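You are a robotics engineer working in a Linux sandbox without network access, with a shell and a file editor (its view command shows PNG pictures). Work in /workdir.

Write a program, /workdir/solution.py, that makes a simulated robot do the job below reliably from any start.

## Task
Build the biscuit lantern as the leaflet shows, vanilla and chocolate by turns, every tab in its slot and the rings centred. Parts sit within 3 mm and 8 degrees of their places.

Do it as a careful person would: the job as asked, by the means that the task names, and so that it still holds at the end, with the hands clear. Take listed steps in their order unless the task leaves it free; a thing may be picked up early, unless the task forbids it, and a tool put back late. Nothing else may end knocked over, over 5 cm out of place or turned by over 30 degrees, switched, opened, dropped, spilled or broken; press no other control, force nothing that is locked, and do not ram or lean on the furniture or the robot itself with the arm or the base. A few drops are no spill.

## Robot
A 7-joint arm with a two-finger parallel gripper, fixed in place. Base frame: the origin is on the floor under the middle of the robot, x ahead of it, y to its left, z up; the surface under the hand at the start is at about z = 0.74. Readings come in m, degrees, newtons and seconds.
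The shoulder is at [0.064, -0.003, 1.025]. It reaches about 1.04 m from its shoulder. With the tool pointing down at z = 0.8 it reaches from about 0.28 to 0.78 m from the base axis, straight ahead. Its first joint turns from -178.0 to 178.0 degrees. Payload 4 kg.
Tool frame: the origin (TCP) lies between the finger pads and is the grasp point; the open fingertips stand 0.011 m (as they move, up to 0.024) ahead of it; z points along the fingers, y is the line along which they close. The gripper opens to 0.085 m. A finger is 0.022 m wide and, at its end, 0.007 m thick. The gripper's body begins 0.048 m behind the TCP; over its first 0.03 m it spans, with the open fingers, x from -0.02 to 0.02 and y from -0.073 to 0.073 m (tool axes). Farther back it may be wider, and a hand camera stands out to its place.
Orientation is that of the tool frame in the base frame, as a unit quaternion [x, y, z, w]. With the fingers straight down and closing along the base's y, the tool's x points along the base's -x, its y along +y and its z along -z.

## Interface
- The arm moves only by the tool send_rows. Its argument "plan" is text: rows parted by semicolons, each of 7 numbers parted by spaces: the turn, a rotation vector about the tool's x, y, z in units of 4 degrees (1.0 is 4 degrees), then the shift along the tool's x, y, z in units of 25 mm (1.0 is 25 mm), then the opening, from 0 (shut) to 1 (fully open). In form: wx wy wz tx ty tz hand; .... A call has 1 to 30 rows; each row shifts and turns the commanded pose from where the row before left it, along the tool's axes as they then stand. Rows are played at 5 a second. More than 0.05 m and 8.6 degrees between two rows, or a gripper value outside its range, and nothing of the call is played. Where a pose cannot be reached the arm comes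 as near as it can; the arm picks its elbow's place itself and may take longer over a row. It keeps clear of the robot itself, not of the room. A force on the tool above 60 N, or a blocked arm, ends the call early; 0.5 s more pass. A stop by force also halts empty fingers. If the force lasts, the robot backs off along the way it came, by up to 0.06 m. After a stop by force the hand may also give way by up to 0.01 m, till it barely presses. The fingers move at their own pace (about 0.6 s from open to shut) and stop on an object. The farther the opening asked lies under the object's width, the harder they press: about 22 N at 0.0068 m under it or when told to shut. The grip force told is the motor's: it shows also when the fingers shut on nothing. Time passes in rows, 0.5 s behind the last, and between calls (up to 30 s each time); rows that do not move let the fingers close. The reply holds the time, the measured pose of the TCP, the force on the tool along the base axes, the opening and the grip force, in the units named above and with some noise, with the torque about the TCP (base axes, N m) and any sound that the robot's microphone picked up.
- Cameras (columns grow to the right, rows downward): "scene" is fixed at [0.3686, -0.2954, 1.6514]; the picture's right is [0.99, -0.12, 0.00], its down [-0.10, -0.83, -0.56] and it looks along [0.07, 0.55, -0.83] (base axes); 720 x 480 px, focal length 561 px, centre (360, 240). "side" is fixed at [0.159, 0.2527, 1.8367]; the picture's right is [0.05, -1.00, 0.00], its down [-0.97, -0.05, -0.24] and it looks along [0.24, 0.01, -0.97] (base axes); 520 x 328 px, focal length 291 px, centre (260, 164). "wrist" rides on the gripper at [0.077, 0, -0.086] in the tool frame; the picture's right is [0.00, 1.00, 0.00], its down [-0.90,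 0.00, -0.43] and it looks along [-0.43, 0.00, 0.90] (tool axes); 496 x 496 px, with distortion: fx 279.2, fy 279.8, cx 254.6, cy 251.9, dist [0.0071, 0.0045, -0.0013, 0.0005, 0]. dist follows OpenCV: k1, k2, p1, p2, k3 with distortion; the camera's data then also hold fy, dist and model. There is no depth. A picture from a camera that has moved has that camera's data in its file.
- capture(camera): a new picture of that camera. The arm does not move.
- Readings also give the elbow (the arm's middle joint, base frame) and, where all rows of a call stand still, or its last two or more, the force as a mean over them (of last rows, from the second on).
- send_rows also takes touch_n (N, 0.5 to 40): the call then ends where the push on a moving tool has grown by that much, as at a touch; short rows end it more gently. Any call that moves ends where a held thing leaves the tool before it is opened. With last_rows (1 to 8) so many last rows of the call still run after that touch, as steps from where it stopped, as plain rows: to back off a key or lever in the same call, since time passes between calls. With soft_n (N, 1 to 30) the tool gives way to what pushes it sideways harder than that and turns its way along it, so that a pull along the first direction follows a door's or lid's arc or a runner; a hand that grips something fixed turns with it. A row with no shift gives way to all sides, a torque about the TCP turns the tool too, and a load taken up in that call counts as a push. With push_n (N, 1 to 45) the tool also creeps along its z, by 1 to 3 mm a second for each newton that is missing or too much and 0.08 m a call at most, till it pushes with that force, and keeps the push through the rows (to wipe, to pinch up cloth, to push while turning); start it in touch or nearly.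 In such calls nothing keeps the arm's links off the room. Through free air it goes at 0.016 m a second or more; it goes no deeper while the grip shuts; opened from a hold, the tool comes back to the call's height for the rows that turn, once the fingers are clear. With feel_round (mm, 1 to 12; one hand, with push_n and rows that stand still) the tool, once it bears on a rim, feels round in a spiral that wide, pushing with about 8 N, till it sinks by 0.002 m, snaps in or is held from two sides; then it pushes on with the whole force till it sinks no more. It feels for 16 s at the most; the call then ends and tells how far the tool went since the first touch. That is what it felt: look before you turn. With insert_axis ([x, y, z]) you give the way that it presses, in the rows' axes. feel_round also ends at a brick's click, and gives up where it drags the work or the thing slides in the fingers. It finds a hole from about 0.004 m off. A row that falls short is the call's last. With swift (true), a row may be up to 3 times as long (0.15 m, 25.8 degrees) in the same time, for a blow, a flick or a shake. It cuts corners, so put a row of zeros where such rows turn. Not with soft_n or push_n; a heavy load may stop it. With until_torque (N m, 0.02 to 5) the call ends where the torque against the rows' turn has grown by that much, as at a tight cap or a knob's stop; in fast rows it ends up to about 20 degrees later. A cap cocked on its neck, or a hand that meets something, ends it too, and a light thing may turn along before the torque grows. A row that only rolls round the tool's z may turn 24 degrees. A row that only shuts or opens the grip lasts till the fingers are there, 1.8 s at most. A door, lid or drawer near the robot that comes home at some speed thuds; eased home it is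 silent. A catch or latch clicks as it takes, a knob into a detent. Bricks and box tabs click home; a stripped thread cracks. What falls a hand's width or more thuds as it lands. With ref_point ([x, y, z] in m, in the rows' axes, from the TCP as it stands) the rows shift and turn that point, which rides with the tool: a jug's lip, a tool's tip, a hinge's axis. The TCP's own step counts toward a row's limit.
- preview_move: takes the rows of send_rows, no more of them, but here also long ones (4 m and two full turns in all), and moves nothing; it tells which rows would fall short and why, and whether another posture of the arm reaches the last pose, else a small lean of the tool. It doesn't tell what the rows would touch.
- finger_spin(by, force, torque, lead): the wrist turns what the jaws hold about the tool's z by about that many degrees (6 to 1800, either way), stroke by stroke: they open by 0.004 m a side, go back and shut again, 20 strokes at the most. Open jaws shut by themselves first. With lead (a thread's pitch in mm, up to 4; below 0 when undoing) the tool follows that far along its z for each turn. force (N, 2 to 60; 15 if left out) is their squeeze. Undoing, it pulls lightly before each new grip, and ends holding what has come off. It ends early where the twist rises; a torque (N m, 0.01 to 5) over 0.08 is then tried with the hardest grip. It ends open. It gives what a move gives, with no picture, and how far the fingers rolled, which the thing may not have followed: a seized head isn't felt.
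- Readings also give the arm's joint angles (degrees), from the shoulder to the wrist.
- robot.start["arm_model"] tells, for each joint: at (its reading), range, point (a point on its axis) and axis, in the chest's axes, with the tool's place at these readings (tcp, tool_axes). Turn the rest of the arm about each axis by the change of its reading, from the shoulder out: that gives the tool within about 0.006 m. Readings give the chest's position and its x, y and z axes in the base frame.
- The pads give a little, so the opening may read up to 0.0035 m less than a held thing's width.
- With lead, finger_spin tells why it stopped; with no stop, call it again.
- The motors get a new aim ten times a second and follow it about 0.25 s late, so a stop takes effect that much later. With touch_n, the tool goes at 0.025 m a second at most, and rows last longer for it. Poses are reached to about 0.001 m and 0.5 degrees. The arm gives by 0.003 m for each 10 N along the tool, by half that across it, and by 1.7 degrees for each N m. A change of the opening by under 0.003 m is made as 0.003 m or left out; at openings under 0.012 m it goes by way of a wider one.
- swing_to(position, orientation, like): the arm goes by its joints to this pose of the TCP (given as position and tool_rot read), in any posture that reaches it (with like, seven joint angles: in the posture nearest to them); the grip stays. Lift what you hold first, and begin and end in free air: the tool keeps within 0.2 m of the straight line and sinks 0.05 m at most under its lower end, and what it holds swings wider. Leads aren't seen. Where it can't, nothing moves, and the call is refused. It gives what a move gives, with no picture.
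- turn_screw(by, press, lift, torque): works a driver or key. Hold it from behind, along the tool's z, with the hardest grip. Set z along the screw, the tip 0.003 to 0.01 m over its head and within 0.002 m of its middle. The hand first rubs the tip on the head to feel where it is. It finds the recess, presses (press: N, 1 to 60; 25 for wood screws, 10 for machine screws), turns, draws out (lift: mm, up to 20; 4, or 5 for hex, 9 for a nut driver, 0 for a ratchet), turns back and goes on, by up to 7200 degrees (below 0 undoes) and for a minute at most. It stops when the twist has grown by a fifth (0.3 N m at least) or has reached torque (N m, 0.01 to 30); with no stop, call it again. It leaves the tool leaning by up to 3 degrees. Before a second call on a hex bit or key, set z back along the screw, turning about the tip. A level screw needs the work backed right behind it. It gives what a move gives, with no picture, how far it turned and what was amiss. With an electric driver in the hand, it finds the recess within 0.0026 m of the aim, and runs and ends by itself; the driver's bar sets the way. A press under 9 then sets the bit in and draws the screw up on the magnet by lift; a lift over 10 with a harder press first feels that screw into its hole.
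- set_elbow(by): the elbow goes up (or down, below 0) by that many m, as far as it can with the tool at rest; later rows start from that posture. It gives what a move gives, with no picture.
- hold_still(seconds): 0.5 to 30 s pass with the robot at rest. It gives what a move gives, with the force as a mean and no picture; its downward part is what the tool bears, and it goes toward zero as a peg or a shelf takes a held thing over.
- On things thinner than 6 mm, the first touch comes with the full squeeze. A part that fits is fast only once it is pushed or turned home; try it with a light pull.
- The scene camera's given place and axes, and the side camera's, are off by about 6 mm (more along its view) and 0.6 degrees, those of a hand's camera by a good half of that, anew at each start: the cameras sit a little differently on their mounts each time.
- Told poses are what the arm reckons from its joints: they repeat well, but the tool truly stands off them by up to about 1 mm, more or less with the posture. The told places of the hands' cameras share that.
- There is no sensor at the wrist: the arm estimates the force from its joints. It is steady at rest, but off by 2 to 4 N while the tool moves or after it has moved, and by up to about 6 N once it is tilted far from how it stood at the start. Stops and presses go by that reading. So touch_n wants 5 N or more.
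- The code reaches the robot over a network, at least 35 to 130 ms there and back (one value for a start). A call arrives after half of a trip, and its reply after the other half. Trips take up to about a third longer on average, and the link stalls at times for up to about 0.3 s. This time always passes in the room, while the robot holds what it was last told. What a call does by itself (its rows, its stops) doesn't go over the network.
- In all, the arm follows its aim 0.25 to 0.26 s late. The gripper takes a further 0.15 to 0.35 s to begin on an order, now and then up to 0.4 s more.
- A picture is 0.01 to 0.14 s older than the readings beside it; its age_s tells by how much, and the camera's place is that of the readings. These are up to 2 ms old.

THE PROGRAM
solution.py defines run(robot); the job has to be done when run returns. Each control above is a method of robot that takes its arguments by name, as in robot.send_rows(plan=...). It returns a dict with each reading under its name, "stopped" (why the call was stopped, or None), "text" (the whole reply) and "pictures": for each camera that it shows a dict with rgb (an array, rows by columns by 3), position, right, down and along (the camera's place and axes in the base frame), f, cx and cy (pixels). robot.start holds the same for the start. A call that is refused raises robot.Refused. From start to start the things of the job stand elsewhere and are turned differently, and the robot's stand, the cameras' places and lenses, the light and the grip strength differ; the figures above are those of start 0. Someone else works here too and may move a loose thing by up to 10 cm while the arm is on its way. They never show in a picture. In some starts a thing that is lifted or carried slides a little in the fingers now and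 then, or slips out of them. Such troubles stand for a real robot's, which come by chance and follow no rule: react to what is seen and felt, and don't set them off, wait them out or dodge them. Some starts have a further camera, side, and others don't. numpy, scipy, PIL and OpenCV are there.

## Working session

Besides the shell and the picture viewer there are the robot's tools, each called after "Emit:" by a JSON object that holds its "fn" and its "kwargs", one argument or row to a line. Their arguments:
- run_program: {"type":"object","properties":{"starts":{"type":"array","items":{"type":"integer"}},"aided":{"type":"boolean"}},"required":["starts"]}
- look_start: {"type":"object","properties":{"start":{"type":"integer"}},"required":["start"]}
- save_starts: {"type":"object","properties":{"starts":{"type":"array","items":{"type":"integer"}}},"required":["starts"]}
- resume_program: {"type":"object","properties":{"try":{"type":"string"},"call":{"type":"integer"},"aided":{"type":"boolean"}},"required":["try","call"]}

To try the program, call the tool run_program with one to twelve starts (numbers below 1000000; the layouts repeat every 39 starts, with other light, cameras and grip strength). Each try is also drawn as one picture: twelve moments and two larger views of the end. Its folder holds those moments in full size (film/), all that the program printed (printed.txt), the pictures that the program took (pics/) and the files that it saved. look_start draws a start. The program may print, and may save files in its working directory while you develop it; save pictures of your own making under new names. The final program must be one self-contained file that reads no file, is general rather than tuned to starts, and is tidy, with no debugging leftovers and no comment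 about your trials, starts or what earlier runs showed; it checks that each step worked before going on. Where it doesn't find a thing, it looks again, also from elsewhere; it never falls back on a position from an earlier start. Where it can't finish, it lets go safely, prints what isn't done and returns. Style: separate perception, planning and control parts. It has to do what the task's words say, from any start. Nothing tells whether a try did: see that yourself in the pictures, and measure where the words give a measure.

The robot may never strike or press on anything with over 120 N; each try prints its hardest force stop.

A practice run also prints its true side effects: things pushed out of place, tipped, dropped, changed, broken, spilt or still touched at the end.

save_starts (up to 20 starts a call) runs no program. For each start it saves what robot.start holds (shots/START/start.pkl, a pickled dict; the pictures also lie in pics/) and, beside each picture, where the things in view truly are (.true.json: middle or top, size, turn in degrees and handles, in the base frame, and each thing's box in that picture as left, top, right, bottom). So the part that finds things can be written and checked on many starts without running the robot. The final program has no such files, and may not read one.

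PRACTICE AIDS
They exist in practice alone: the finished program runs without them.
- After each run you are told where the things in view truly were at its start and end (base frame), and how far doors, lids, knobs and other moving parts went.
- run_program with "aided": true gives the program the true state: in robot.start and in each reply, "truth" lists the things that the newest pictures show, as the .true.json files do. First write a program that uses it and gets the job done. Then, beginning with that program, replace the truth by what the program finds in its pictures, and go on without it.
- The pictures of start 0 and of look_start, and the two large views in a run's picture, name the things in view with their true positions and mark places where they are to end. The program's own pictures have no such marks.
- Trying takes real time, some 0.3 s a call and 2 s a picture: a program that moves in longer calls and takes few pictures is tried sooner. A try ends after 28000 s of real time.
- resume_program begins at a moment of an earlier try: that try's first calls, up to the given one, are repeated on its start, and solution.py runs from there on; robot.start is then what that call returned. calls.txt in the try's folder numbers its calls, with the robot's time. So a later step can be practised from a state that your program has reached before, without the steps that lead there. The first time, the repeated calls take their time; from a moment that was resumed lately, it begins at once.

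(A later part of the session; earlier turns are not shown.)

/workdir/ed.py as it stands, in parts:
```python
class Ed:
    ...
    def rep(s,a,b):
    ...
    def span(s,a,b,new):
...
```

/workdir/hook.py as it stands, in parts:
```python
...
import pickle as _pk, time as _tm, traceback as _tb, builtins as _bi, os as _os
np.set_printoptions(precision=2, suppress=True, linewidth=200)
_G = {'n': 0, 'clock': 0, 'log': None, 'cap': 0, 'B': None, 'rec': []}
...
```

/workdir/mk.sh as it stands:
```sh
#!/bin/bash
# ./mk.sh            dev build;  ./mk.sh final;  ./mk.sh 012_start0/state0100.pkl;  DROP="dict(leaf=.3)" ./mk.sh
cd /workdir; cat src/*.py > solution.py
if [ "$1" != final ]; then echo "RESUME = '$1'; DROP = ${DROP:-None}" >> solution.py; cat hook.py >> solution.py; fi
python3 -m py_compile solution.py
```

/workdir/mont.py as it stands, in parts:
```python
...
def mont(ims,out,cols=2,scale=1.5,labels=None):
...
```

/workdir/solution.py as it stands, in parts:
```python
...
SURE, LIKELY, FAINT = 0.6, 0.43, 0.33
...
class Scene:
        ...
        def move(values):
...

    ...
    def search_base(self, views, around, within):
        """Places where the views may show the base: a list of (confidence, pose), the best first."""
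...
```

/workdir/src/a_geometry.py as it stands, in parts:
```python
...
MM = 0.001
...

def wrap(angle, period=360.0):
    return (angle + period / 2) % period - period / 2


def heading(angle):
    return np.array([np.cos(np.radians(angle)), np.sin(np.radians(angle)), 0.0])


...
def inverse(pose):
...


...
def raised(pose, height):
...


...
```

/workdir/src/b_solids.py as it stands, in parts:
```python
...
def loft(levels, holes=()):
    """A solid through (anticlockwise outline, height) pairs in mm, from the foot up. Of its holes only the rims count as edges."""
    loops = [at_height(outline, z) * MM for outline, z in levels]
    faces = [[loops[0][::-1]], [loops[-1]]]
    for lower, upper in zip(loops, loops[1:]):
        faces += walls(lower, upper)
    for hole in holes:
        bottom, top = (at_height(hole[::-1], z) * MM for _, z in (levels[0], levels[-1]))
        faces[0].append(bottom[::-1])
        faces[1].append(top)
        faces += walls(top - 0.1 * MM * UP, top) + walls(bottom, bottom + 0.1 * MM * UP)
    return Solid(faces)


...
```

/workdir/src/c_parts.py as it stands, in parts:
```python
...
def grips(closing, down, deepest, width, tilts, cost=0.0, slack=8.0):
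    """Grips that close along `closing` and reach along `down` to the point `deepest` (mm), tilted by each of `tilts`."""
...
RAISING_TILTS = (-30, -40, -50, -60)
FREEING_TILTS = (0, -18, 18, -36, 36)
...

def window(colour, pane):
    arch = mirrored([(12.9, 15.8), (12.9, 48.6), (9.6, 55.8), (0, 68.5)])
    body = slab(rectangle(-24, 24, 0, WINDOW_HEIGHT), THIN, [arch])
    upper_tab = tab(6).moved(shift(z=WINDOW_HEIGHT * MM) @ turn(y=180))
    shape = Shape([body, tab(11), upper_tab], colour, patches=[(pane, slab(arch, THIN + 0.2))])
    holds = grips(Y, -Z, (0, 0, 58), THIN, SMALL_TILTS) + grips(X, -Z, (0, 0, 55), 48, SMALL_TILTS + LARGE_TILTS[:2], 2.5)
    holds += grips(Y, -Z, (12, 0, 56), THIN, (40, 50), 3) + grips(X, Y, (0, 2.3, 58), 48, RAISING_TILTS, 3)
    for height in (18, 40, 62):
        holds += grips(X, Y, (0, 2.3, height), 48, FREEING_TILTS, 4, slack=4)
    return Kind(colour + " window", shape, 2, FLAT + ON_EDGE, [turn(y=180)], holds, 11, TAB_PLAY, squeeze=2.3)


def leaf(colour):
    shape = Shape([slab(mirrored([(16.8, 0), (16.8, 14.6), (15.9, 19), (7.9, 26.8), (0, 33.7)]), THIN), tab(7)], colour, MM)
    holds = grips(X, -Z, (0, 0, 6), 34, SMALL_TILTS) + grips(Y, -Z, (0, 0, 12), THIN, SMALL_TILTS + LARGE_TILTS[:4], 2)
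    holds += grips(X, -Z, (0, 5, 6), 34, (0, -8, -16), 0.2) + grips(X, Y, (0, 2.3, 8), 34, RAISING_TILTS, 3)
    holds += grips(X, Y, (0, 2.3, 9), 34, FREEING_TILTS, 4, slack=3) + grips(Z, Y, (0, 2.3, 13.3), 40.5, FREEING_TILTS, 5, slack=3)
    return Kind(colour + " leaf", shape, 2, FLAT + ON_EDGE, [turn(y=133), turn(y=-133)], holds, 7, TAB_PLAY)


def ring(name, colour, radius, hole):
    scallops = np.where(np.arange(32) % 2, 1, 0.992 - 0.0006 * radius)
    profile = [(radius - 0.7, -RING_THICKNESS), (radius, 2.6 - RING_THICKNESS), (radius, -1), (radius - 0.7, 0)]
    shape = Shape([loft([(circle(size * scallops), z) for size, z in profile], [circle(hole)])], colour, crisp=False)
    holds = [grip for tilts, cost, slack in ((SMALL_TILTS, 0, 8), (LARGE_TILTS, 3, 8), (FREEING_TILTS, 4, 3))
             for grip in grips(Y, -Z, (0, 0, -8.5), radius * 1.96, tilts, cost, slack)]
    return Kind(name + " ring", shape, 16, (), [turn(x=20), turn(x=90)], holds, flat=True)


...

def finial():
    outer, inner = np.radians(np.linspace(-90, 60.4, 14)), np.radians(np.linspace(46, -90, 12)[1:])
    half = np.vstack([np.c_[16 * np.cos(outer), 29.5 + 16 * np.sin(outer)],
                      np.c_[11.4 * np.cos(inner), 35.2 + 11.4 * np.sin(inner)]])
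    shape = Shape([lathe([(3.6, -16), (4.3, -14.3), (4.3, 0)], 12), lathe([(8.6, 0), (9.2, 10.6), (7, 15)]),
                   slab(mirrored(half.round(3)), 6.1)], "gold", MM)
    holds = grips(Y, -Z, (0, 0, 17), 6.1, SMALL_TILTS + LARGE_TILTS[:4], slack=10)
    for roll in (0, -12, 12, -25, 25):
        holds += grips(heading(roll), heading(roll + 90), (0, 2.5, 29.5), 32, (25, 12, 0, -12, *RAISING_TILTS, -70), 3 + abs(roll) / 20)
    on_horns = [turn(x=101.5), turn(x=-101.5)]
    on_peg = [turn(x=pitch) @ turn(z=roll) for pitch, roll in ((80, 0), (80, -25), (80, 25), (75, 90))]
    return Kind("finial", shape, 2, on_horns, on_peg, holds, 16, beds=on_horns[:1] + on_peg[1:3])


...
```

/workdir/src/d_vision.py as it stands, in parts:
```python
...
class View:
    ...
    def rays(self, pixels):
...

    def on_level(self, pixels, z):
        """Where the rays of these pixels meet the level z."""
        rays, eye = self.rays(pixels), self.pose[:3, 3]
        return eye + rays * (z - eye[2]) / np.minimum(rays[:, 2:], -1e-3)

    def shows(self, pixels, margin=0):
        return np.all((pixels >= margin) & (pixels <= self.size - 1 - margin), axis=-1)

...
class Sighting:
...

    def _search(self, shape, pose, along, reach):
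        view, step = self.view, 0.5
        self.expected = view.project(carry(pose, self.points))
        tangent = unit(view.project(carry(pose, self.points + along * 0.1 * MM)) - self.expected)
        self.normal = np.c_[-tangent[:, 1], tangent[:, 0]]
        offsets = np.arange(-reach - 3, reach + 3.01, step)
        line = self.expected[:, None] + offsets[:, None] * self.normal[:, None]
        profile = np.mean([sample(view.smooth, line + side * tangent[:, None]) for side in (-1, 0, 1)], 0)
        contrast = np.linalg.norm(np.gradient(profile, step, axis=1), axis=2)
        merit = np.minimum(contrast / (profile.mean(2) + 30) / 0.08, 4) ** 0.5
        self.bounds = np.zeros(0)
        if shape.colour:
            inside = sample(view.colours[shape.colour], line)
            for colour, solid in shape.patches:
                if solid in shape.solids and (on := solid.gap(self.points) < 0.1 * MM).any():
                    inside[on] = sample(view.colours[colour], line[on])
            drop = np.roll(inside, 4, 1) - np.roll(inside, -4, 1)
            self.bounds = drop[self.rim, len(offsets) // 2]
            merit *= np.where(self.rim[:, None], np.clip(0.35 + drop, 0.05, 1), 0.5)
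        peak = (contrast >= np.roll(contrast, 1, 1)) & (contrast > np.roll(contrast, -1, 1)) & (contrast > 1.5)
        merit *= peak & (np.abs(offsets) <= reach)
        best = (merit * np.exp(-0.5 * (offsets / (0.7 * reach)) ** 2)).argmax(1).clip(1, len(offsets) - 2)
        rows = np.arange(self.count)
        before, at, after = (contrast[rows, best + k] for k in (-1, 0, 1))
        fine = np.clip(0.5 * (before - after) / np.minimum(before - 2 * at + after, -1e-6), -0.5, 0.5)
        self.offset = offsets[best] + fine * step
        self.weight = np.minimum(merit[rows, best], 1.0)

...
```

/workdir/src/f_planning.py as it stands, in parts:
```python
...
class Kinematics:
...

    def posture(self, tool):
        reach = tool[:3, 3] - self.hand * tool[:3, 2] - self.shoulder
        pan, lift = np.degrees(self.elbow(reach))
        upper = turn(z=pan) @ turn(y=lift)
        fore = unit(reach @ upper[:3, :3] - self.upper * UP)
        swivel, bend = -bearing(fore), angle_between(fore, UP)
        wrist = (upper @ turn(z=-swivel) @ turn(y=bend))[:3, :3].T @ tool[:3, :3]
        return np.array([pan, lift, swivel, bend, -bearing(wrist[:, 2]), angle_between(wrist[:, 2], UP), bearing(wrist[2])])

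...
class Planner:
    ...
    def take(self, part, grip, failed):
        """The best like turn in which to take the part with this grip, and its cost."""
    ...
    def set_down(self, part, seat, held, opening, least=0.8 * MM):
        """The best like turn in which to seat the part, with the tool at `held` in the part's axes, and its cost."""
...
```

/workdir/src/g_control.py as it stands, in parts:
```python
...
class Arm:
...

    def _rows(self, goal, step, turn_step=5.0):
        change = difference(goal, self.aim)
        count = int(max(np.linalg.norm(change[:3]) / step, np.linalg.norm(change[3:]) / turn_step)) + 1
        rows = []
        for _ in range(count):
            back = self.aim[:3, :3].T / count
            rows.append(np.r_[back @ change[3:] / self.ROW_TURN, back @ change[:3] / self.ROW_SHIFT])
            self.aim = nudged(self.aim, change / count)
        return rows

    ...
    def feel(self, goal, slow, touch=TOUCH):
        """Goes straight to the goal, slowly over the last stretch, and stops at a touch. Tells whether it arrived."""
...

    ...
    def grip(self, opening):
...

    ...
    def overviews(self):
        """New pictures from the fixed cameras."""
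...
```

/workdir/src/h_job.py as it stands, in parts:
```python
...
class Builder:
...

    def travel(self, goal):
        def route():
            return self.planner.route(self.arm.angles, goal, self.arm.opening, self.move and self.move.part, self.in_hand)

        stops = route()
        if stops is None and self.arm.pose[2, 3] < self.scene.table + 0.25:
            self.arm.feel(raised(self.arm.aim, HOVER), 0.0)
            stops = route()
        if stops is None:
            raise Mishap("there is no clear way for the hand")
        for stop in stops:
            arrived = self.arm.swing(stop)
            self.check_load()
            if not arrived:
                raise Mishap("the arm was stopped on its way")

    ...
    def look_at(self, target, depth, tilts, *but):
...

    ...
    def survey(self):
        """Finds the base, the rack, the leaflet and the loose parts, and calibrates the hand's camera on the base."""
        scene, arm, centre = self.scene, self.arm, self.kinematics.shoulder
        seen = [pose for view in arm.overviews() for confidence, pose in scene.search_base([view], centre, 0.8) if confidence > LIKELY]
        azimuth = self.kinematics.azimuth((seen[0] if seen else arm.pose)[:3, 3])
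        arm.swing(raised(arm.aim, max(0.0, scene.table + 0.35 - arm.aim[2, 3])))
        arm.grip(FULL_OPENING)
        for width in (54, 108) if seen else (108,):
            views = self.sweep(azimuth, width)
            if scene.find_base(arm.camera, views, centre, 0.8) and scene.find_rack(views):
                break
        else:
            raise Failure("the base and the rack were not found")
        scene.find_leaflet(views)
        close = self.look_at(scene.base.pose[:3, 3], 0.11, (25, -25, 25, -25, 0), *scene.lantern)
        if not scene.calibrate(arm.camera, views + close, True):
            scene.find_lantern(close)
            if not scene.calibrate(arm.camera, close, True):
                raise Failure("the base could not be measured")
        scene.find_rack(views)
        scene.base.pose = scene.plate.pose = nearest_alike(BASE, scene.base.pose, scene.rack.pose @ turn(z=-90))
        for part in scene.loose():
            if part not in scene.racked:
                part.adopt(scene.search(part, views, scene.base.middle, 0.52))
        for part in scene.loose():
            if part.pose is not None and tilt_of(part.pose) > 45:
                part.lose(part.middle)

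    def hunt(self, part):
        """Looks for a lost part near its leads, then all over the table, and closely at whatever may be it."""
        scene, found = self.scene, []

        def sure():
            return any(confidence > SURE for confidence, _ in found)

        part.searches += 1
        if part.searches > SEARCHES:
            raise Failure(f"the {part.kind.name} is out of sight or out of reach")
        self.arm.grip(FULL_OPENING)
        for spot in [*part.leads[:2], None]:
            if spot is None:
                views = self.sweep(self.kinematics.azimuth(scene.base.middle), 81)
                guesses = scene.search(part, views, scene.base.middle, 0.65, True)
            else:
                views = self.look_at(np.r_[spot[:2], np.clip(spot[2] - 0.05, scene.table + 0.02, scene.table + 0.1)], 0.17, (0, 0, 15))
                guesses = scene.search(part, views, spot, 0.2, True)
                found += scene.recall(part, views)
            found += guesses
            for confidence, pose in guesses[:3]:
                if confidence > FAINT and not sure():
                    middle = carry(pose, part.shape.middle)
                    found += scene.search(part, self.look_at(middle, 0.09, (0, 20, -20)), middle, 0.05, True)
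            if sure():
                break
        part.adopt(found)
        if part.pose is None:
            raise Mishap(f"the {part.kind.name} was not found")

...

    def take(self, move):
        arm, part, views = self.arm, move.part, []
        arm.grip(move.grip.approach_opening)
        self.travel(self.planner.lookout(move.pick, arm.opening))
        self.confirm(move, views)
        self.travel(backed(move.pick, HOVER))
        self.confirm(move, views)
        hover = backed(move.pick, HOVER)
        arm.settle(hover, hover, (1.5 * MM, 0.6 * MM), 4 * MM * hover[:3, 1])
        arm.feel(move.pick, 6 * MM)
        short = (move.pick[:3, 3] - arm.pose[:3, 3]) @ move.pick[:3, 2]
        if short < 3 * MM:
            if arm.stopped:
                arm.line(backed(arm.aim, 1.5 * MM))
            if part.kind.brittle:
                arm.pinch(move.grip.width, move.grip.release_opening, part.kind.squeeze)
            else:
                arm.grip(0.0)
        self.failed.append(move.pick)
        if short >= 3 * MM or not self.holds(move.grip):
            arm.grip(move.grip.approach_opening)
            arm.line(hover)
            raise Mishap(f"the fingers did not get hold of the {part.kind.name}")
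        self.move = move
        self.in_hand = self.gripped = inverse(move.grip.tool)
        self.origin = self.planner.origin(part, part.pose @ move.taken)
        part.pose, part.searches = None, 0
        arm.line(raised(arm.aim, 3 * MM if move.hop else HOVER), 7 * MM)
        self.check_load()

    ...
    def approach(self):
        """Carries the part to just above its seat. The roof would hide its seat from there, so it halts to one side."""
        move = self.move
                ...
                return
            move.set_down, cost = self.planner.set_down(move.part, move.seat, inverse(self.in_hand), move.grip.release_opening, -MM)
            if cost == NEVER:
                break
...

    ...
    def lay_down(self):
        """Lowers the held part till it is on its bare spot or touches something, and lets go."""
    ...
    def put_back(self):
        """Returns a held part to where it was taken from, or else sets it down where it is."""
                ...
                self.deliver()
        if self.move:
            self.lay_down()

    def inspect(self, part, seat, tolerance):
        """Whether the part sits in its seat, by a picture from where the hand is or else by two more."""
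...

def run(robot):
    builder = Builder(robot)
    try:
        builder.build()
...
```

```bash
cd /workdir; cp -r src src_bak_028; cat > /tmp/e.py <<'EOF'
from ed import Ed
with Ed('src/a_geometry.py') as e:
    e.span('def wrap(','def heading(','')
with Ed('src/b_solids.py') as e:
    e.rep('"""A solid through (anticlockwise outline, height) pairs in mm, from the foot up. Of its holes only the rims count as edges."""',
          '"""A solid through (anticlockwise outline, height) pairs in mm, from the foot up. Its holes are mere rims."""')
with Ed('src/c_parts.py') as e:
    e.rep('''    holds += grips(X, Y, (0, 2.3, 9), 34, FREEING_TILTS, 4, slack=3) + grips(Z, Y, (0, 2.3, 13.3), 40.5, FREEING_TILTS, 5, slack=3)
''','''    holds += grips(X, Y, (0, 2.3, 9), 34, FREEING_TILTS, 4, slack=3)
    holds += grips(Z, Y, (0, 2.3, 13.3), 40.5, FREEING_TILTS, 5, slack=3)
''')
    e.rep('''    for roll in (0, -12, 12, -25, 25):
        holds += grips(heading(roll), heading(roll + 90), (0, 2.5, 29.5), 32, (25, 12, 0, -12, *RAISING_TILTS, -70), 3 + abs(roll) / 20)
''','''    tilts = (25, 12, 0, -12, *RAISING_TILTS, -70)
    for roll in (0, -12, 12, -25, 25):
        holds += grips(heading(roll), heading(roll + 90), (0, 2.5, 29.5), 32, tilts, 3 + abs(roll) / 20)
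''')
    e.rep('def window(colour, pane):\n','def window(colour, pane):\n    """A wall with a coloured pane, a long tab for the base and a short one for the roof."""\n')
    e.rep('def ring(name, colour, radius, hole):\n','def ring(name, colour, radius, hole):\n    """A ring with a scalloped rim, whose top is at z = 0."""\n')
    e.rep('def finial():\n','def finial():\n    """A crescent on a collar, with a peg that goes into the top ring."""\n')
with Ed('src/d_vision.py') as e:
    e.span('    def on_level(','    def shows(','')
    e.rep('    def _search(self, shape, pose, along, reach):\n','    def _search(self, shape, pose, along, reach):\n        """Looks across each edge, `reach` pixels to either side, for the likeliest step in colour."""\n')
with Ed('src/f_planning.py') as e:
    e.rep('    def posture(self, tool):\n','    def posture(self, tool):\n        """The joint angles that give the tool this pose."""\n')
with Ed('src/g_control.py') as e:
    e.rep('    def _rows(self, goal, step, turn_step=5.0):\n','    def _rows(self, goal, step, turn_step=5.0):\n        """The rows that lead from the aim straight to the goal, which becomes the aim."""\n')
    e.s=e.s.rstrip('\n')+'\n\n\n'
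with Ed('src/h_job.py') as e:
    e.rep('    def travel(self, goal):\n','    def travel(self, goal):\n        """Goes to the goal by a clear route, and makes sure on the way that a held part is still there."""\n')
    e.rep('    def take(self, move):\n','    def take(self, move):\n        """Measures the part from two places, grips it and lifts it."""\n')
    e.rep('''        seen = [pose for view in arm.overviews() for confidence, pose in scene.search_base([view], centre, 0.8) if confidence > LIKELY]
''','''        seen = [pose for view in arm.overviews()
                for confidence, pose in scene.search_base([view], centre, 0.8) if confidence > LIKELY]
''')
    e.rep('''                views = self.look_at(np.r_[spot[:2], np.clip(spot[2] - 0.05, scene.table + 0.02, scene.table + 0.1)], 0.17, (0, 0, 15))
''','''                level = np.clip(spot[2] - 0.05, scene.table + 0.02, scene.table + 0.1)
                views = self.look_at(np.r_[spot[:2], level], 0.17, (0, 0, 15))
''')
    e.rep('''            move.set_down, cost = self.planner.set_down(move.part, move.seat, inverse(self.in_hand), move.grip.release_opening, -MM)
''','''            held = inverse(self.in_hand)
            move.set_down, cost = self.planner.set_down(move.part, move.seat, held, move.grip.release_opening, -MM)
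''')
    e.rep('''        if self.move:
            self.put_back()
        self.arm.feel(raised(self.arm.aim, 30 * MM), 0.0)
''','''        with contextlib.suppress(Failure, self.arm.robot.Refused):
            if self.move:
                self.put_back()
        if self.move:
            self.lay_down()
        self.arm.feel(raised(self.arm.aim, 30 * MM), 0.0)
''')
    e.rep('def run(robot):\n','def run(robot):\n    """Builds the lantern, or else tells what is not done. Either way the hand ends empty and clear."""\n')
s=open('hook.py').read()
s=s.replace("np.set_printoptions(","def wrap(angle, period=360.0): return (angle + period / 2) % period - period / 2\nnp.set_printoptions(",1)
open('hook.py','w').write(s)
EOF
python3 - < /tmp/e.py; grep -n "rays(" src/*.py; ./mk.sh final; python3 lint.py; grep -n -B4 -A1 "^# ====" solution.py | grep -c . ; tail -22 solution.py
```

```text
src/d_vision.py:70:    def rays(self, pixels):
unused run
undefined set()
nodoc ['leaf']
62
        for stage in (WALLS_DONE, RINGS_DONE, None):
            self.complete(self.scene.seats[:stage])

    def withdraw(self):
        """Lets go of anything held and takes the hand clear of the work."""
        with contextlib.suppress(Failure, self.arm.robot.Refused):
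            if self.move:
                self.put_back()
        if self.move:
            self.lay_down()
        self.arm.feel(raised(self.arm.aim, 30 * MM), 0.0)


def run(robot):
    """Builds the lantern, or else tells what is not done. Either way the hand ends empty and clear."""
    builder = Builder(robot)
    try:
        builder.build()
    except Exception as trouble:
        missing = [seat.kind.name for seat in builder.scene.seats if seat.part is None]
        print(f"Not done: {trouble}. Not in place: {', '.join(missing) or 'all parts'}.")
    builder.withdraw()
```

```bash
cd /workdir; cat > /tmp/e.py <<'EOF'
from ed import Ed
with Ed('src/d_vision.py') as e:
    e.span('    def rays(','    def shows(','')
with Ed('src/c_parts.py') as e:
    e.rep('def leaf(colour):\n','def leaf(colour):\n    """A pointed ornament with a tab for the roof."""\n')
with Ed('src/h_job.py') as e:
    e.rep('contextlib.suppress(Failure, self.arm.robot.Refused)','contextlib.suppress(self.arm.robot.Refused)')
EOF
python3 - < /tmp/e.py; ./mk.sh final; python3 lint.py; grep -n "\.rays\|on_level" solution.py hook.py; md5sum solution.py; cp solution.py final_029.py
```

```text
unused run
undefined set()
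nodoc []
7d5531536d50a798f7c81291d83d6a0e  solution.py
```

Emit:
{"fn": "run_program", "kwargs": {
  "starts": [80,82,88,90,91,96]
}}

```text
start 80: the program ran to its end; ended at 1298 s after 917 calls; force stops 0; side effects: none; picture: runs/029_start80/film.png
truly, at the start (base frame, m): vanilla window biscuit middle [0.616, 0.268, 0.799], turned -43.0 degrees; chocolate leaf biscuit middle [0.524, 0.169, 0.775], turned -43.0 degrees; chocolate window biscuit middle [0.572, 0.22, 0.799], turned -43.0 degrees; vanilla leaf biscuit middle [0.483, 0.125, 0.775], turned -43.0 degrees; vanilla window biscuit middle [0.678, 0.21, 0.799], turned -43.0 degrees; chocolate leaf biscuit middle [0.586, 0.111, 0.775], turned -43.0 degrees; chocolate window biscuit middle [0.634, 0.162, 0.799], turned -43.0 degrees; vanilla leaf biscuit middle [0.546, 0.067, 0.775], turned -43.0 degrees; vanilla window biscuit middle [0.741, 0.152, 0.799], turned -43.0 degrees; chocolate leaf biscuit middle [0.649, 0.053, 0.775], turned -43.0 degrees; chocolate window biscuit middle [0.696, 0.105, 0.799], turned -43.0 degrees; vanilla leaf biscuit middle [0.608, 0.009, 0.775], turned -43.0 degrees; battery candle middle [0.39, 0.101, 0.774], turned -71.0 degrees; roof biscuit middle [0.209, 0.404, 0.757], turned 141.0 degrees; largest ring biscuit middle [0.307, 0.535, 0.755], turned -118.0 degrees; large ring biscuit middle [0.266, 0.672, 0.755], turned 75.0 degrees
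truly, at the end (base frame, m): vanilla window biscuit middle [0.369, 0.299, 0.801], turned -45.0 degrees; chocolate leaf biscuit middle [0.369, 0.299, 0.871], turned -45.0 degrees; chocolate window biscuit middle [0.415, 0.286, 0.801], turned -165.0 degrees; vanilla leaf biscuit middle [0.415, 0.287, 0.871], turned -165.0 degrees; vanilla window biscuit middle [0.45, 0.32, 0.801], turned -105.0 degrees; chocolate leaf biscuit middle [0.449, 0.32, 0.871], turned -106.0 degrees; chocolate window biscuit middle [0.438, 0.366, 0.801], turned 135.0 degrees; vanilla leaf biscuit middle [0.437, 0.366, 0.871], turned -45.0 degrees; vanilla window biscuit middle [0.39, 0.379, 0.801], turned 15.0 degrees; chocolate leaf biscuit middle [0.39, 0.38, 0.871], turned 14.0 degrees; chocolate window biscuit middle [0.356, 0.345, 0.801], turned 75.0 degrees; vanilla leaf biscuit middle [0.357, 0.346, 0.871], turned 75.0 degrees; battery candle middle [0.404, 0.332, 0.776], turned -39.0 degrees; roof biscuit middle [0.403, 0.333, 0.851], turned 15.0 degrees; largest ring biscuit middle [0.403, 0.333, 0.863], turned 180.0 degrees; large ring biscuit middle [0.403, 0.332, 0.874], turned -68.0 degrees

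start 82: the program ran to its end; ended at 1349 s after 920 calls; force stops 0; side effects: none; picture: runs/029_start82/film.png
truly, at the start (base frame, m): vanilla window biscuit middle [0.553, -0.083, 0.799], turned -89.0 degrees; chocolate leaf biscuit middle [0.418, -0.086, 0.775], turned -89.0 degrees; chocolate window biscuit middle [0.488, -0.085, 0.799], turned -89.0 degrees; vanilla leaf biscuit middle [0.358, -0.087, 0.775], turned -89.0 degrees; vanilla window biscuit middle [0.555, -0.168, 0.799], turned -89.0 degrees; chocolate leaf biscuit middle [0.42, -0.171, 0.775], turned -89.0 degrees; chocolate window biscuit middle [0.49, -0.17, 0.799], turned -89.0 degrees; vanilla leaf biscuit middle [0.36, -0.172, 0.775], turned -89.0 degrees; vanilla window biscuit middle [0.557, -0.253, 0.799], turned -89.0 degrees; chocolate leaf biscuit middle [0.422, -0.256, 0.775], turned -89.0 degrees; chocolate window biscuit middle [0.492, -0.255, 0.799], turned -89.0 degrees; vanilla leaf biscuit middle [0.362, -0.257, 0.775], turned -89.0 degrees; battery candle middle [0.315, -0.078, 0.774], turned -41.0 degrees; roof biscuit middle [0.367, 0.357, 0.757], turned -92.0 degrees; largest ring biscuit middle [0.537, 0.309, 0.755], turned -7.0 degrees; large ring biscuit middle [0.615, 0.43, 0.755], turned -175.0 degrees
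truly, at the end (base frame, m): vanilla window biscuit middle [0.422, 0.1, 0.801], turned -90.0 degrees; chocolate leaf biscuit middle [0.495, 0.143, 0.871], turned -30.0 degrees; chocolate window biscuit middle [0.447, 0.058, 0.801], turned 150.0 degrees; vanilla leaf biscuit middle [0.446, 0.142, 0.871], turned 30.0 degrees; vanilla window biscuit middle [0.494, 0.058, 0.801], turned -150.0 degrees; chocolate leaf biscuit middle [0.422, 0.1, 0.871], turned -91.0 degrees; chocolate window biscuit middle [0.518, 0.1, 0.801], turned -90.0 degrees; vanilla leaf biscuit middle [0.518, 0.1, 0.871], turned -90.0 degrees; vanilla window biscuit middle [0.493, 0.142, 0.801], turned 150.0 degrees; chocolate leaf biscuit middle [0.494, 0.059, 0.871], turned -150.0 degrees; chocolate window biscuit middle [0.446, 0.142, 0.801], turned -150.0 degrees; vanilla leaf biscuit middle [0.447, 0.059, 0.871], turned -30.0 degrees; battery candle middle [0.47, 0.099, 0.776], turned -149.0 degrees; roof biscuit middle [0.47, 0.1, 0.851], turned -150.0 degrees; largest ring biscuit middle [0.47, 0.1, 0.863], turned 0.0 degrees; large ring biscuit middle [0.47, 0.101, 0.874], turned -135.0 degrees

start 88: the program ran to its end; ended at 1369 s after 954 calls; force stops 0; side effects: none; picture: runs/029_start88/film.png
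truly, at the start (base frame, m): vanilla window biscuit middle [0.564, -0.254, 0.799], turned -85.0 degrees; chocolate leaf biscuit middle [0.429, -0.266, 0.775], turned -85.0 degrees; chocolate window biscuit middle [0.499, -0.26, 0.799], turned -85.0 degrees; vanilla leaf biscuit middle [0.37, -0.271, 0.775], turned -85.0 degrees; vanilla window biscuit middle [0.571, -0.339, 0.799], turned -85.0 degrees; chocolate leaf biscuit middle [0.437, -0.351, 0.775], turned -85.0 degrees; chocolate window biscuit middle [0.507, -0.345, 0.799], turned -85.0 degrees; vanilla leaf biscuit middle [0.377, -0.356, 0.775], turned -85.0 degrees; vanilla window biscuit middle [0.579, -0.424, 0.799], turned -85.0 degrees; chocolate leaf biscuit middle [0.444, -0.435, 0.775], turned -85.0 degrees; chocolate window biscuit middle [0.514, -0.429, 0.799], turned -85.0 degrees; vanilla leaf biscuit middle [0.384, -0.44, 0.775], turned -85.0 degrees; battery candle middle [0.295, -0.179, 0.758], turned -180.0 degrees; roof biscuit middle [0.343, 0.152, 0.757], turned 75.0 degrees; largest ring biscuit middle [0.537, 0.108, 0.755], turned 20.0 degrees; large ring biscuit middle [0.607, 0.306, 0.755], turned 46.0 degrees
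truly, at the end (base frame, m): vanilla window biscuit middle [0.422, -0.05, 0.801], turned -90.0 degrees; chocolate leaf biscuit middle [0.423, -0.05, 0.871], turned -90.0 degrees; chocolate window biscuit middle [0.446, -0.092, 0.801], turned -30.0 degrees; vanilla leaf biscuit middle [0.447, -0.093, 0.871], turned 150.0 degrees; vanilla window biscuit middle [0.494, -0.092, 0.801], turned 31.0 degrees; chocolate leaf biscuit middle [0.495, -0.091, 0.871], turned -150.0 degrees; chocolate window biscuit middle [0.518, -0.049, 0.801], turned -90.0 degrees; vanilla leaf biscuit middle [0.518, -0.05, 0.871], turned -90.0 degrees; vanilla window biscuit middle [0.494, -0.008, 0.801], turned -30.0 degrees; chocolate leaf biscuit middle [0.494, -0.009, 0.871], turned 151.0 degrees; chocolate window biscuit middle [0.446, -0.008, 0.801], turned 30.0 degrees; vanilla leaf biscuit middle [0.446, -0.009, 0.871], turned 31.0 degrees; battery candle middle [0.469, -0.05, 0.776], turned 104.0 degrees; roof biscuit middle [0.471, -0.05, 0.851], turned 90.0 degrees; largest ring biscuit middle [0.47, -0.05, 0.863], turned 0.0 degrees; large ring biscuit middle [0.471, -0.05, 0.874], turned 68.0 degrees

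start 90: the program ran to its end; ended at 1314 s after 924 calls; force stops 0; side effects: none; picture: runs/029_start90/film.png
truly, at the start (base frame, m): vanilla window biscuit middle [0.533, 0.39, 0.799], turned -44.0 degrees; chocolate leaf biscuit middle [0.439, 0.293, 0.775], turned -44.0 degrees; chocolate window biscuit middle [0.488, 0.343, 0.799], turned -44.0 degrees; vanilla leaf biscuit middle [0.398, 0.25, 0.775], turned -44.0 degrees; vanilla window biscuit middle [0.594, 0.331, 0.799], turned -44.0 degrees; chocolate leaf biscuit middle [0.501, 0.234, 0.775], turned -44.0 degrees; chocolate window biscuit middle [0.549, 0.284, 0.799], turned -44.0 degrees; vanilla leaf biscuit middle [0.459, 0.191, 0.775], turned -44.0 degrees; vanilla window biscuit middle [0.656, 0.272, 0.799], turned -44.0 degrees; chocolate leaf biscuit middle [0.562, 0.175, 0.775], turned -44.0 degrees; chocolate window biscuit middle [0.61, 0.225, 0.799], turned -44.0 degrees; vanilla leaf biscuit middle [0.52, 0.132, 0.775], turned -44.0 degrees; battery candle middle [0.492, 0.055, 0.774], turned -142.0 degrees; roof biscuit middle [0.063, 0.573, 0.757], turned -130.0 degrees; largest ring biscuit middle [0.249, 0.727, 0.755], turned 132.0 degrees; large ring biscuit middle [0.192, 0.82, 0.755], turned 148.0 degrees
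truly, at the end (base frame, m): vanilla window biscuit middle [0.299, 0.44, 0.801], turned -45.0 degrees; chocolate leaf biscuit middle [0.299, 0.44, 0.871], turned -45.0 degrees; chocolate window biscuit middle [0.345, 0.428, 0.801], turned -165.0 degrees; vanilla leaf biscuit middle [0.287, 0.487, 0.871], turned 75.0 degrees; vanilla window biscuit middle [0.379, 0.462, 0.801], turned -105.0 degrees; chocolate leaf biscuit middle [0.379, 0.461, 0.871], turned -105.0 degrees; chocolate window biscuit middle [0.367, 0.508, 0.801], turned 135.0 degrees; vanilla leaf biscuit middle [0.345, 0.428, 0.871], turned 15.0 degrees; vanilla window biscuit middle [0.32, 0.52, 0.801], turned -165.0 degrees; chocolate leaf biscuit middle [0.32, 0.521, 0.871], turned 15.0 degrees; chocolate window biscuit middle [0.285, 0.486, 0.801], turned -105.0 degrees; vanilla leaf biscuit middle [0.367, 0.507, 0.871], turned -45.0 degrees; battery candle middle [0.333, 0.474, 0.776], turned 66.0 degrees; roof biscuit middle [0.332, 0.474, 0.851], turned 135.0 degrees; largest ring biscuit middle [0.333, 0.474, 0.863], turned -135.0 degrees; large ring biscuit middle [0.332, 0.474, 0.874], turned -135.0 degrees

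start 91: the program ran to its end; ended at 1495 s after 959 calls; force stops 0; side effects: none; picture: runs/029_start91/film.png
truly, at the start (base frame, m): vanilla window biscuit middle [0.731, -0.157, 0.799], turned -94.0 degrees; chocolate leaf biscuit middle [0.597, -0.148, 0.775], turned -94.0 degrees; chocolate window biscuit middle [0.667, -0.153, 0.799], turned -94.0 degrees; vanilla leaf biscuit middle [0.537, -0.144, 0.775], turned -94.0 degrees; vanilla window biscuit middle [0.726, -0.242, 0.799], turned -94.0 degrees; chocolate leaf biscuit middle [0.591, -0.233, 0.775], turned -94.0 degrees; chocolate window biscuit middle [0.661, -0.238, 0.799], turned -94.0 degrees; vanilla leaf biscuit middle [0.531, -0.229, 0.775], turned -94.0 degrees; vanilla window biscuit middle [0.72, -0.327, 0.799], turned -94.0 degrees; chocolate leaf biscuit middle [0.586, -0.318, 0.775], turned -94.0 degrees; chocolate window biscuit middle [0.656, -0.322, 0.799], turned -94.0 degrees; vanilla leaf biscuit middle [0.526, -0.314, 0.775], turned -94.0 degrees; battery candle middle [0.401, -0.19, 0.758], turned -92.0 degrees; roof biscuit middle [0.517, 0.235, 0.757], turned -172.0 degrees; largest ring biscuit middle [0.717, 0.224, 0.755], turned 83.0 degrees; large ring biscuit middle [0.75, 0.373, 0.755], turned -128.0 degrees
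truly, at the end (base frame, m): vanilla window biscuit middle [0.572, 0.05, 0.801], turned -90.0 degrees; chocolate leaf biscuit middle [0.572, 0.05, 0.871], turned -90.0 degrees; chocolate window biscuit middle [0.596, 0.009, 0.801], turned 150.0 degrees; vanilla leaf biscuit middle [0.596, 0.009, 0.871], turned 150.0 degrees; vanilla window biscuit middle [0.644, 0.009, 0.801], turned -150.0 degrees; chocolate leaf biscuit middle [0.644, 0.009, 0.871], turned -150.0 degrees; chocolate window biscuit middle [0.668, 0.051, 0.801], turned 90.0 degrees; vanilla leaf biscuit middle [0.668, 0.05, 0.871], turned -90.0 degrees; vanilla window biscuit middle [0.644, 0.092, 0.801], turned -30.0 degrees; chocolate leaf biscuit middle [0.644, 0.092, 0.871], turned -29.0 degrees; chocolate window biscuit middle [0.596, 0.091, 0.801], turned -150.0 degrees; vanilla leaf biscuit middle [0.596, 0.092, 0.871], turned 30.0 degrees; battery candle middle [0.62, 0.051, 0.776], turned -57.0 degrees; roof biscuit middle [0.62, 0.05, 0.851], turned 150.0 degrees; largest ring biscuit middle [0.62, 0.05, 0.863], turned 23.0 degrees; large ring biscuit middle [0.62, 0.05, 0.874], turned 112.0 degrees
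Trying again: the candle was not where it was seen.

start 96: the program ran to its end; ended at 1487 s after 1059 calls; force stops 0; side effects: none; picture: runs/029_start96/film.png
truly, at the start (base frame, m): vanilla window biscuit middle [0.58, -0.255, 0.799], turned -90.0 degrees; chocolate leaf biscuit middle [0.445, -0.255, 0.775], turned -90.0 degrees; chocolate window biscuit middle [0.515, -0.255, 0.799], turned -90.0 degrees; vanilla leaf biscuit middle [0.385, -0.255, 0.775], turned -90.0 degrees; vanilla window biscuit middle [0.58, -0.34, 0.799], turned -90.0 degrees; chocolate leaf biscuit middle [0.445, -0.34, 0.775], turned -90.0 degrees; chocolate window biscuit middle [0.515, -0.34, 0.799], turned -90.0 degrees; vanilla leaf biscuit middle [0.385, -0.34, 0.775], turned -90.0 degrees; vanilla window biscuit middle [0.58, -0.425, 0.799], turned -90.0 degrees; chocolate leaf biscuit middle [0.445, -0.425, 0.775], turned -90.0 degrees; chocolate window biscuit middle [0.515, -0.425, 0.799], turned -90.0 degrees; vanilla leaf biscuit middle [0.385, -0.425, 0.775], turned -90.0 degrees; battery candle middle [0.276, -0.226, 0.768], turned -30.0 degrees; roof biscuit middle [0.404, 0.153, 0.757], turned -7.0 degrees; largest ring biscuit middle [0.567, 0.111, 0.755], turned 120.0 degrees; large ring biscuit middle [0.603, 0.291, 0.755], turned 117.0 degrees
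truly, at the end (base frame, m): vanilla window biscuit middle [0.422, -0.05, 0.801], turned -90.0 degrees; chocolate leaf biscuit middle [0.494, -0.008, 0.871], turned 150.0 degrees; chocolate window biscuit middle [0.446, -0.092, 0.801], turned 150.0 degrees; vanilla leaf biscuit middle [0.447, -0.091, 0.871], turned -30.0 degrees; vanilla window biscuit middle [0.494, -0.091, 0.801], turned -150.0 degrees; chocolate leaf biscuit middle [0.422, -0.049, 0.871], turned -90.0 degrees; chocolate window biscuit middle [0.519, -0.049, 0.801], turned -90.0 degrees; vanilla leaf biscuit middle [0.518, -0.049, 0.871], turned -90.0 degrees; vanilla window biscuit middle [0.495, -0.008, 0.801], turned -30.0 degrees; chocolate leaf biscuit middle [0.495, -0.091, 0.871], turned -150.0 degrees; chocolate window biscuit middle [0.445, -0.008, 0.801], turned 30.0 degrees; vanilla leaf biscuit middle [0.446, -0.008, 0.871], turned -150.0 degrees; battery candle middle [0.471, -0.05, 0.776], turned 26.0 degrees; roof biscuit middle [0.47, -0.05, 0.851], turned 30.0 degrees; largest ring biscuit middle [0.47, -0.049, 0.863], turned 45.0 degrees; large ring biscuit middle [0.47, -0.05, 0.874], turned 91.0 degrees
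```

```bash
cd /workdir; cat ends.py; python3 ends.py 029; ls runs/029_start80 runs/029_start80/film
```

```text
# python3 ends.py 027 [026 ...]: last wrist pictures and the last film frame of each run -> v/a.png
import sys,glob,cv2,numpy as np
from mont import mont
ims=[];lab=[]
for a in sys.argv[1:]:
    for d in sorted(glob.glob('runs/%s*'%a)):
        f=sorted(glob.glob(d+'/film/*.png'))[-1];im=cv2.imread(f)
        ims.append(cv2.resize(im,(480,int(480*im.shape[0]/im.shape[1]))));lab.append(d[5:])
mont(ims,'v/a.png',4,1,lab)
runs/029_start80:
calls.txt
film
film.png
pics
printed.txt
solution.py

runs/029_start80/film:
00_0s.png
01_40s.png
02_121s.png
03_170s.png
04_236s.png
05_325s.png
06_445s.png
07_619s.png
08_846s.png
09_999s.png
10_1167s.png
11_1298s.png
```

View /workdir/runs/029_start80/film.png

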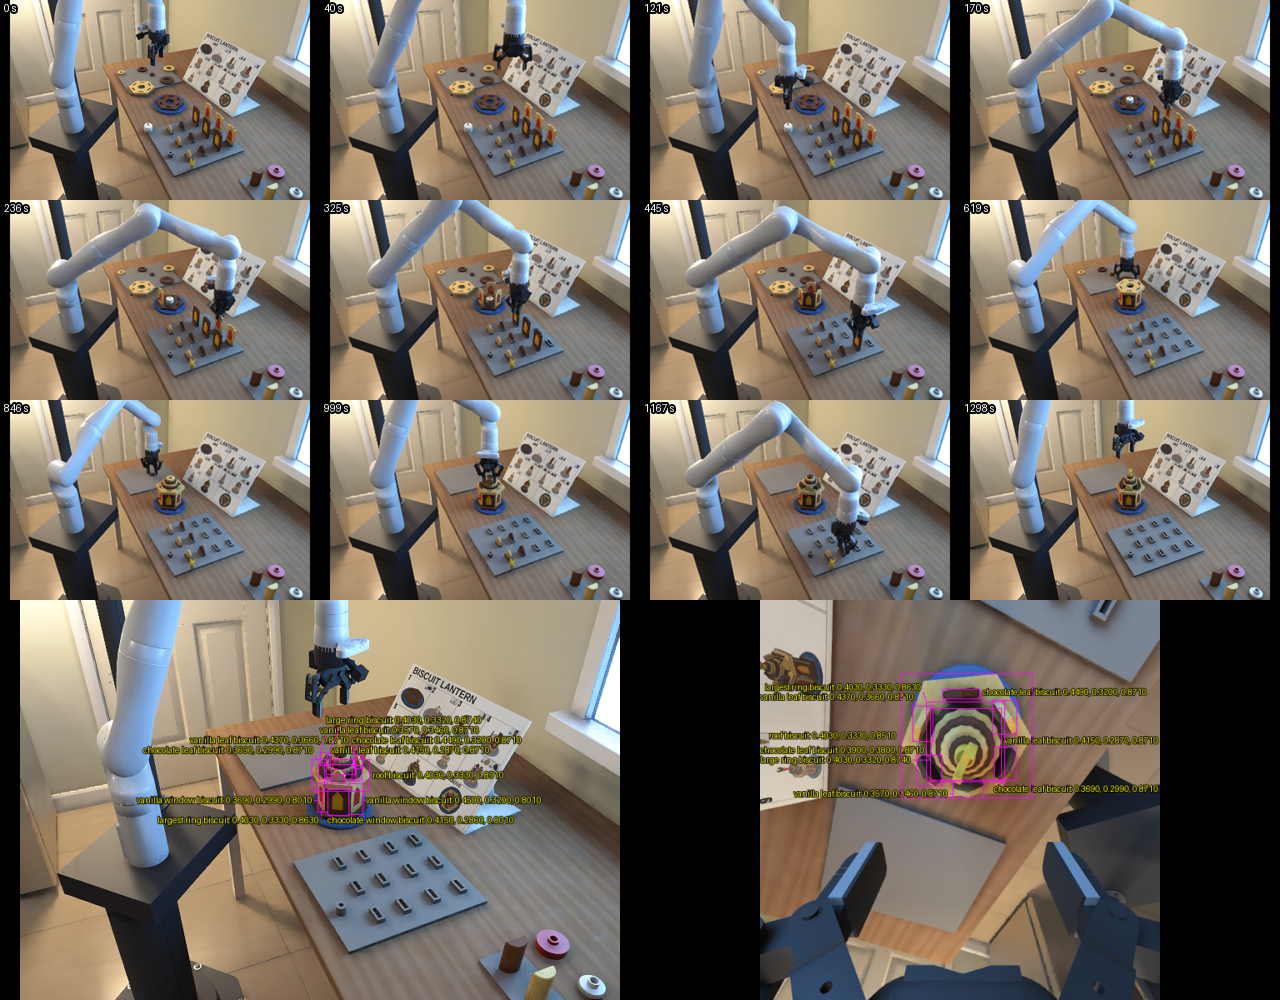

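```bash
cd /workdir; ls runs/029_start80/pics | tail -6; cat mont.py; cat > close.py <<'EOF'
# python3 close.py 029 [...]: the last two wrist pictures of each run, cropped round the lantern -> v/a.png
import sys,glob,cv2,numpy as np
from mont import mont
ims=[];lab=[]
for a in sys.argv[1:]:
    for d in sorted(glob.glob('runs/%s*'%a)):
        fs=sorted(glob.glob(d+'/pics/*wrist.png'),key=lambda f:int(f.split('/')[-1].split('_')[0]))[-2:]
        for f in fs:
            im=cv2.imread(f)[60:340,110:390]
            ims.append(cv2.resize(im,(380,380),interpolation=cv2.INTER_CUBIC));lab.append(d[5:])
mont(ims,'v/a.png',4,1,lab)
EOF
python3 close.py 029
```

```text
965_wrist.json
965_wrist.png
968_wrist.json
968_wrist.png
971_wrist.json
971_wrist.png
import sys,pickle,cv2,numpy as np,glob
def load(f):
    if f.endswith('.pkl'):
        r=pickle.load(open(f,'rb'))
        p=list(r['pictures'].values())[0] if 'pictures' in r else r
        return p['rgb'][:,:,::-1].copy()
    return cv2.imread(f)
def mont(ims,out,cols=2,scale=1.5,labels=None):
    ims=[cv2.resize(i,None,fx=scale,fy=scale,interpolation=cv2.INTER_CUBIC) for i in ims]
    h=max(i.shape[0] for i in ims);w=max(i.shape[1] for i in ims)
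    rows=(len(ims)+cols-1)//cols
    o=np.zeros((rows*h,cols*w,3),np.uint8)
    for k,i in enumerate(ims):
        if labels: cv2.putText(i,str(labels[k]),(4,16),0,0.55,(0,255,0),1,cv2.LINE_AA)
        o[k//cols*h:k//cols*h+i.shape[0],k%cols*w:k%cols*w+i.shape[1]]=i
    cv2.imwrite(out,o)
if __name__=='__main__':
    out,cols,scale=sys.argv[1],int(sys.argv[2]),float(sys.argv[3])
    fs=sys.argv[4:]
    mont([load(f) for f in fs],out,cols,scale,[f.split('/')[-1] for f in fs])
```

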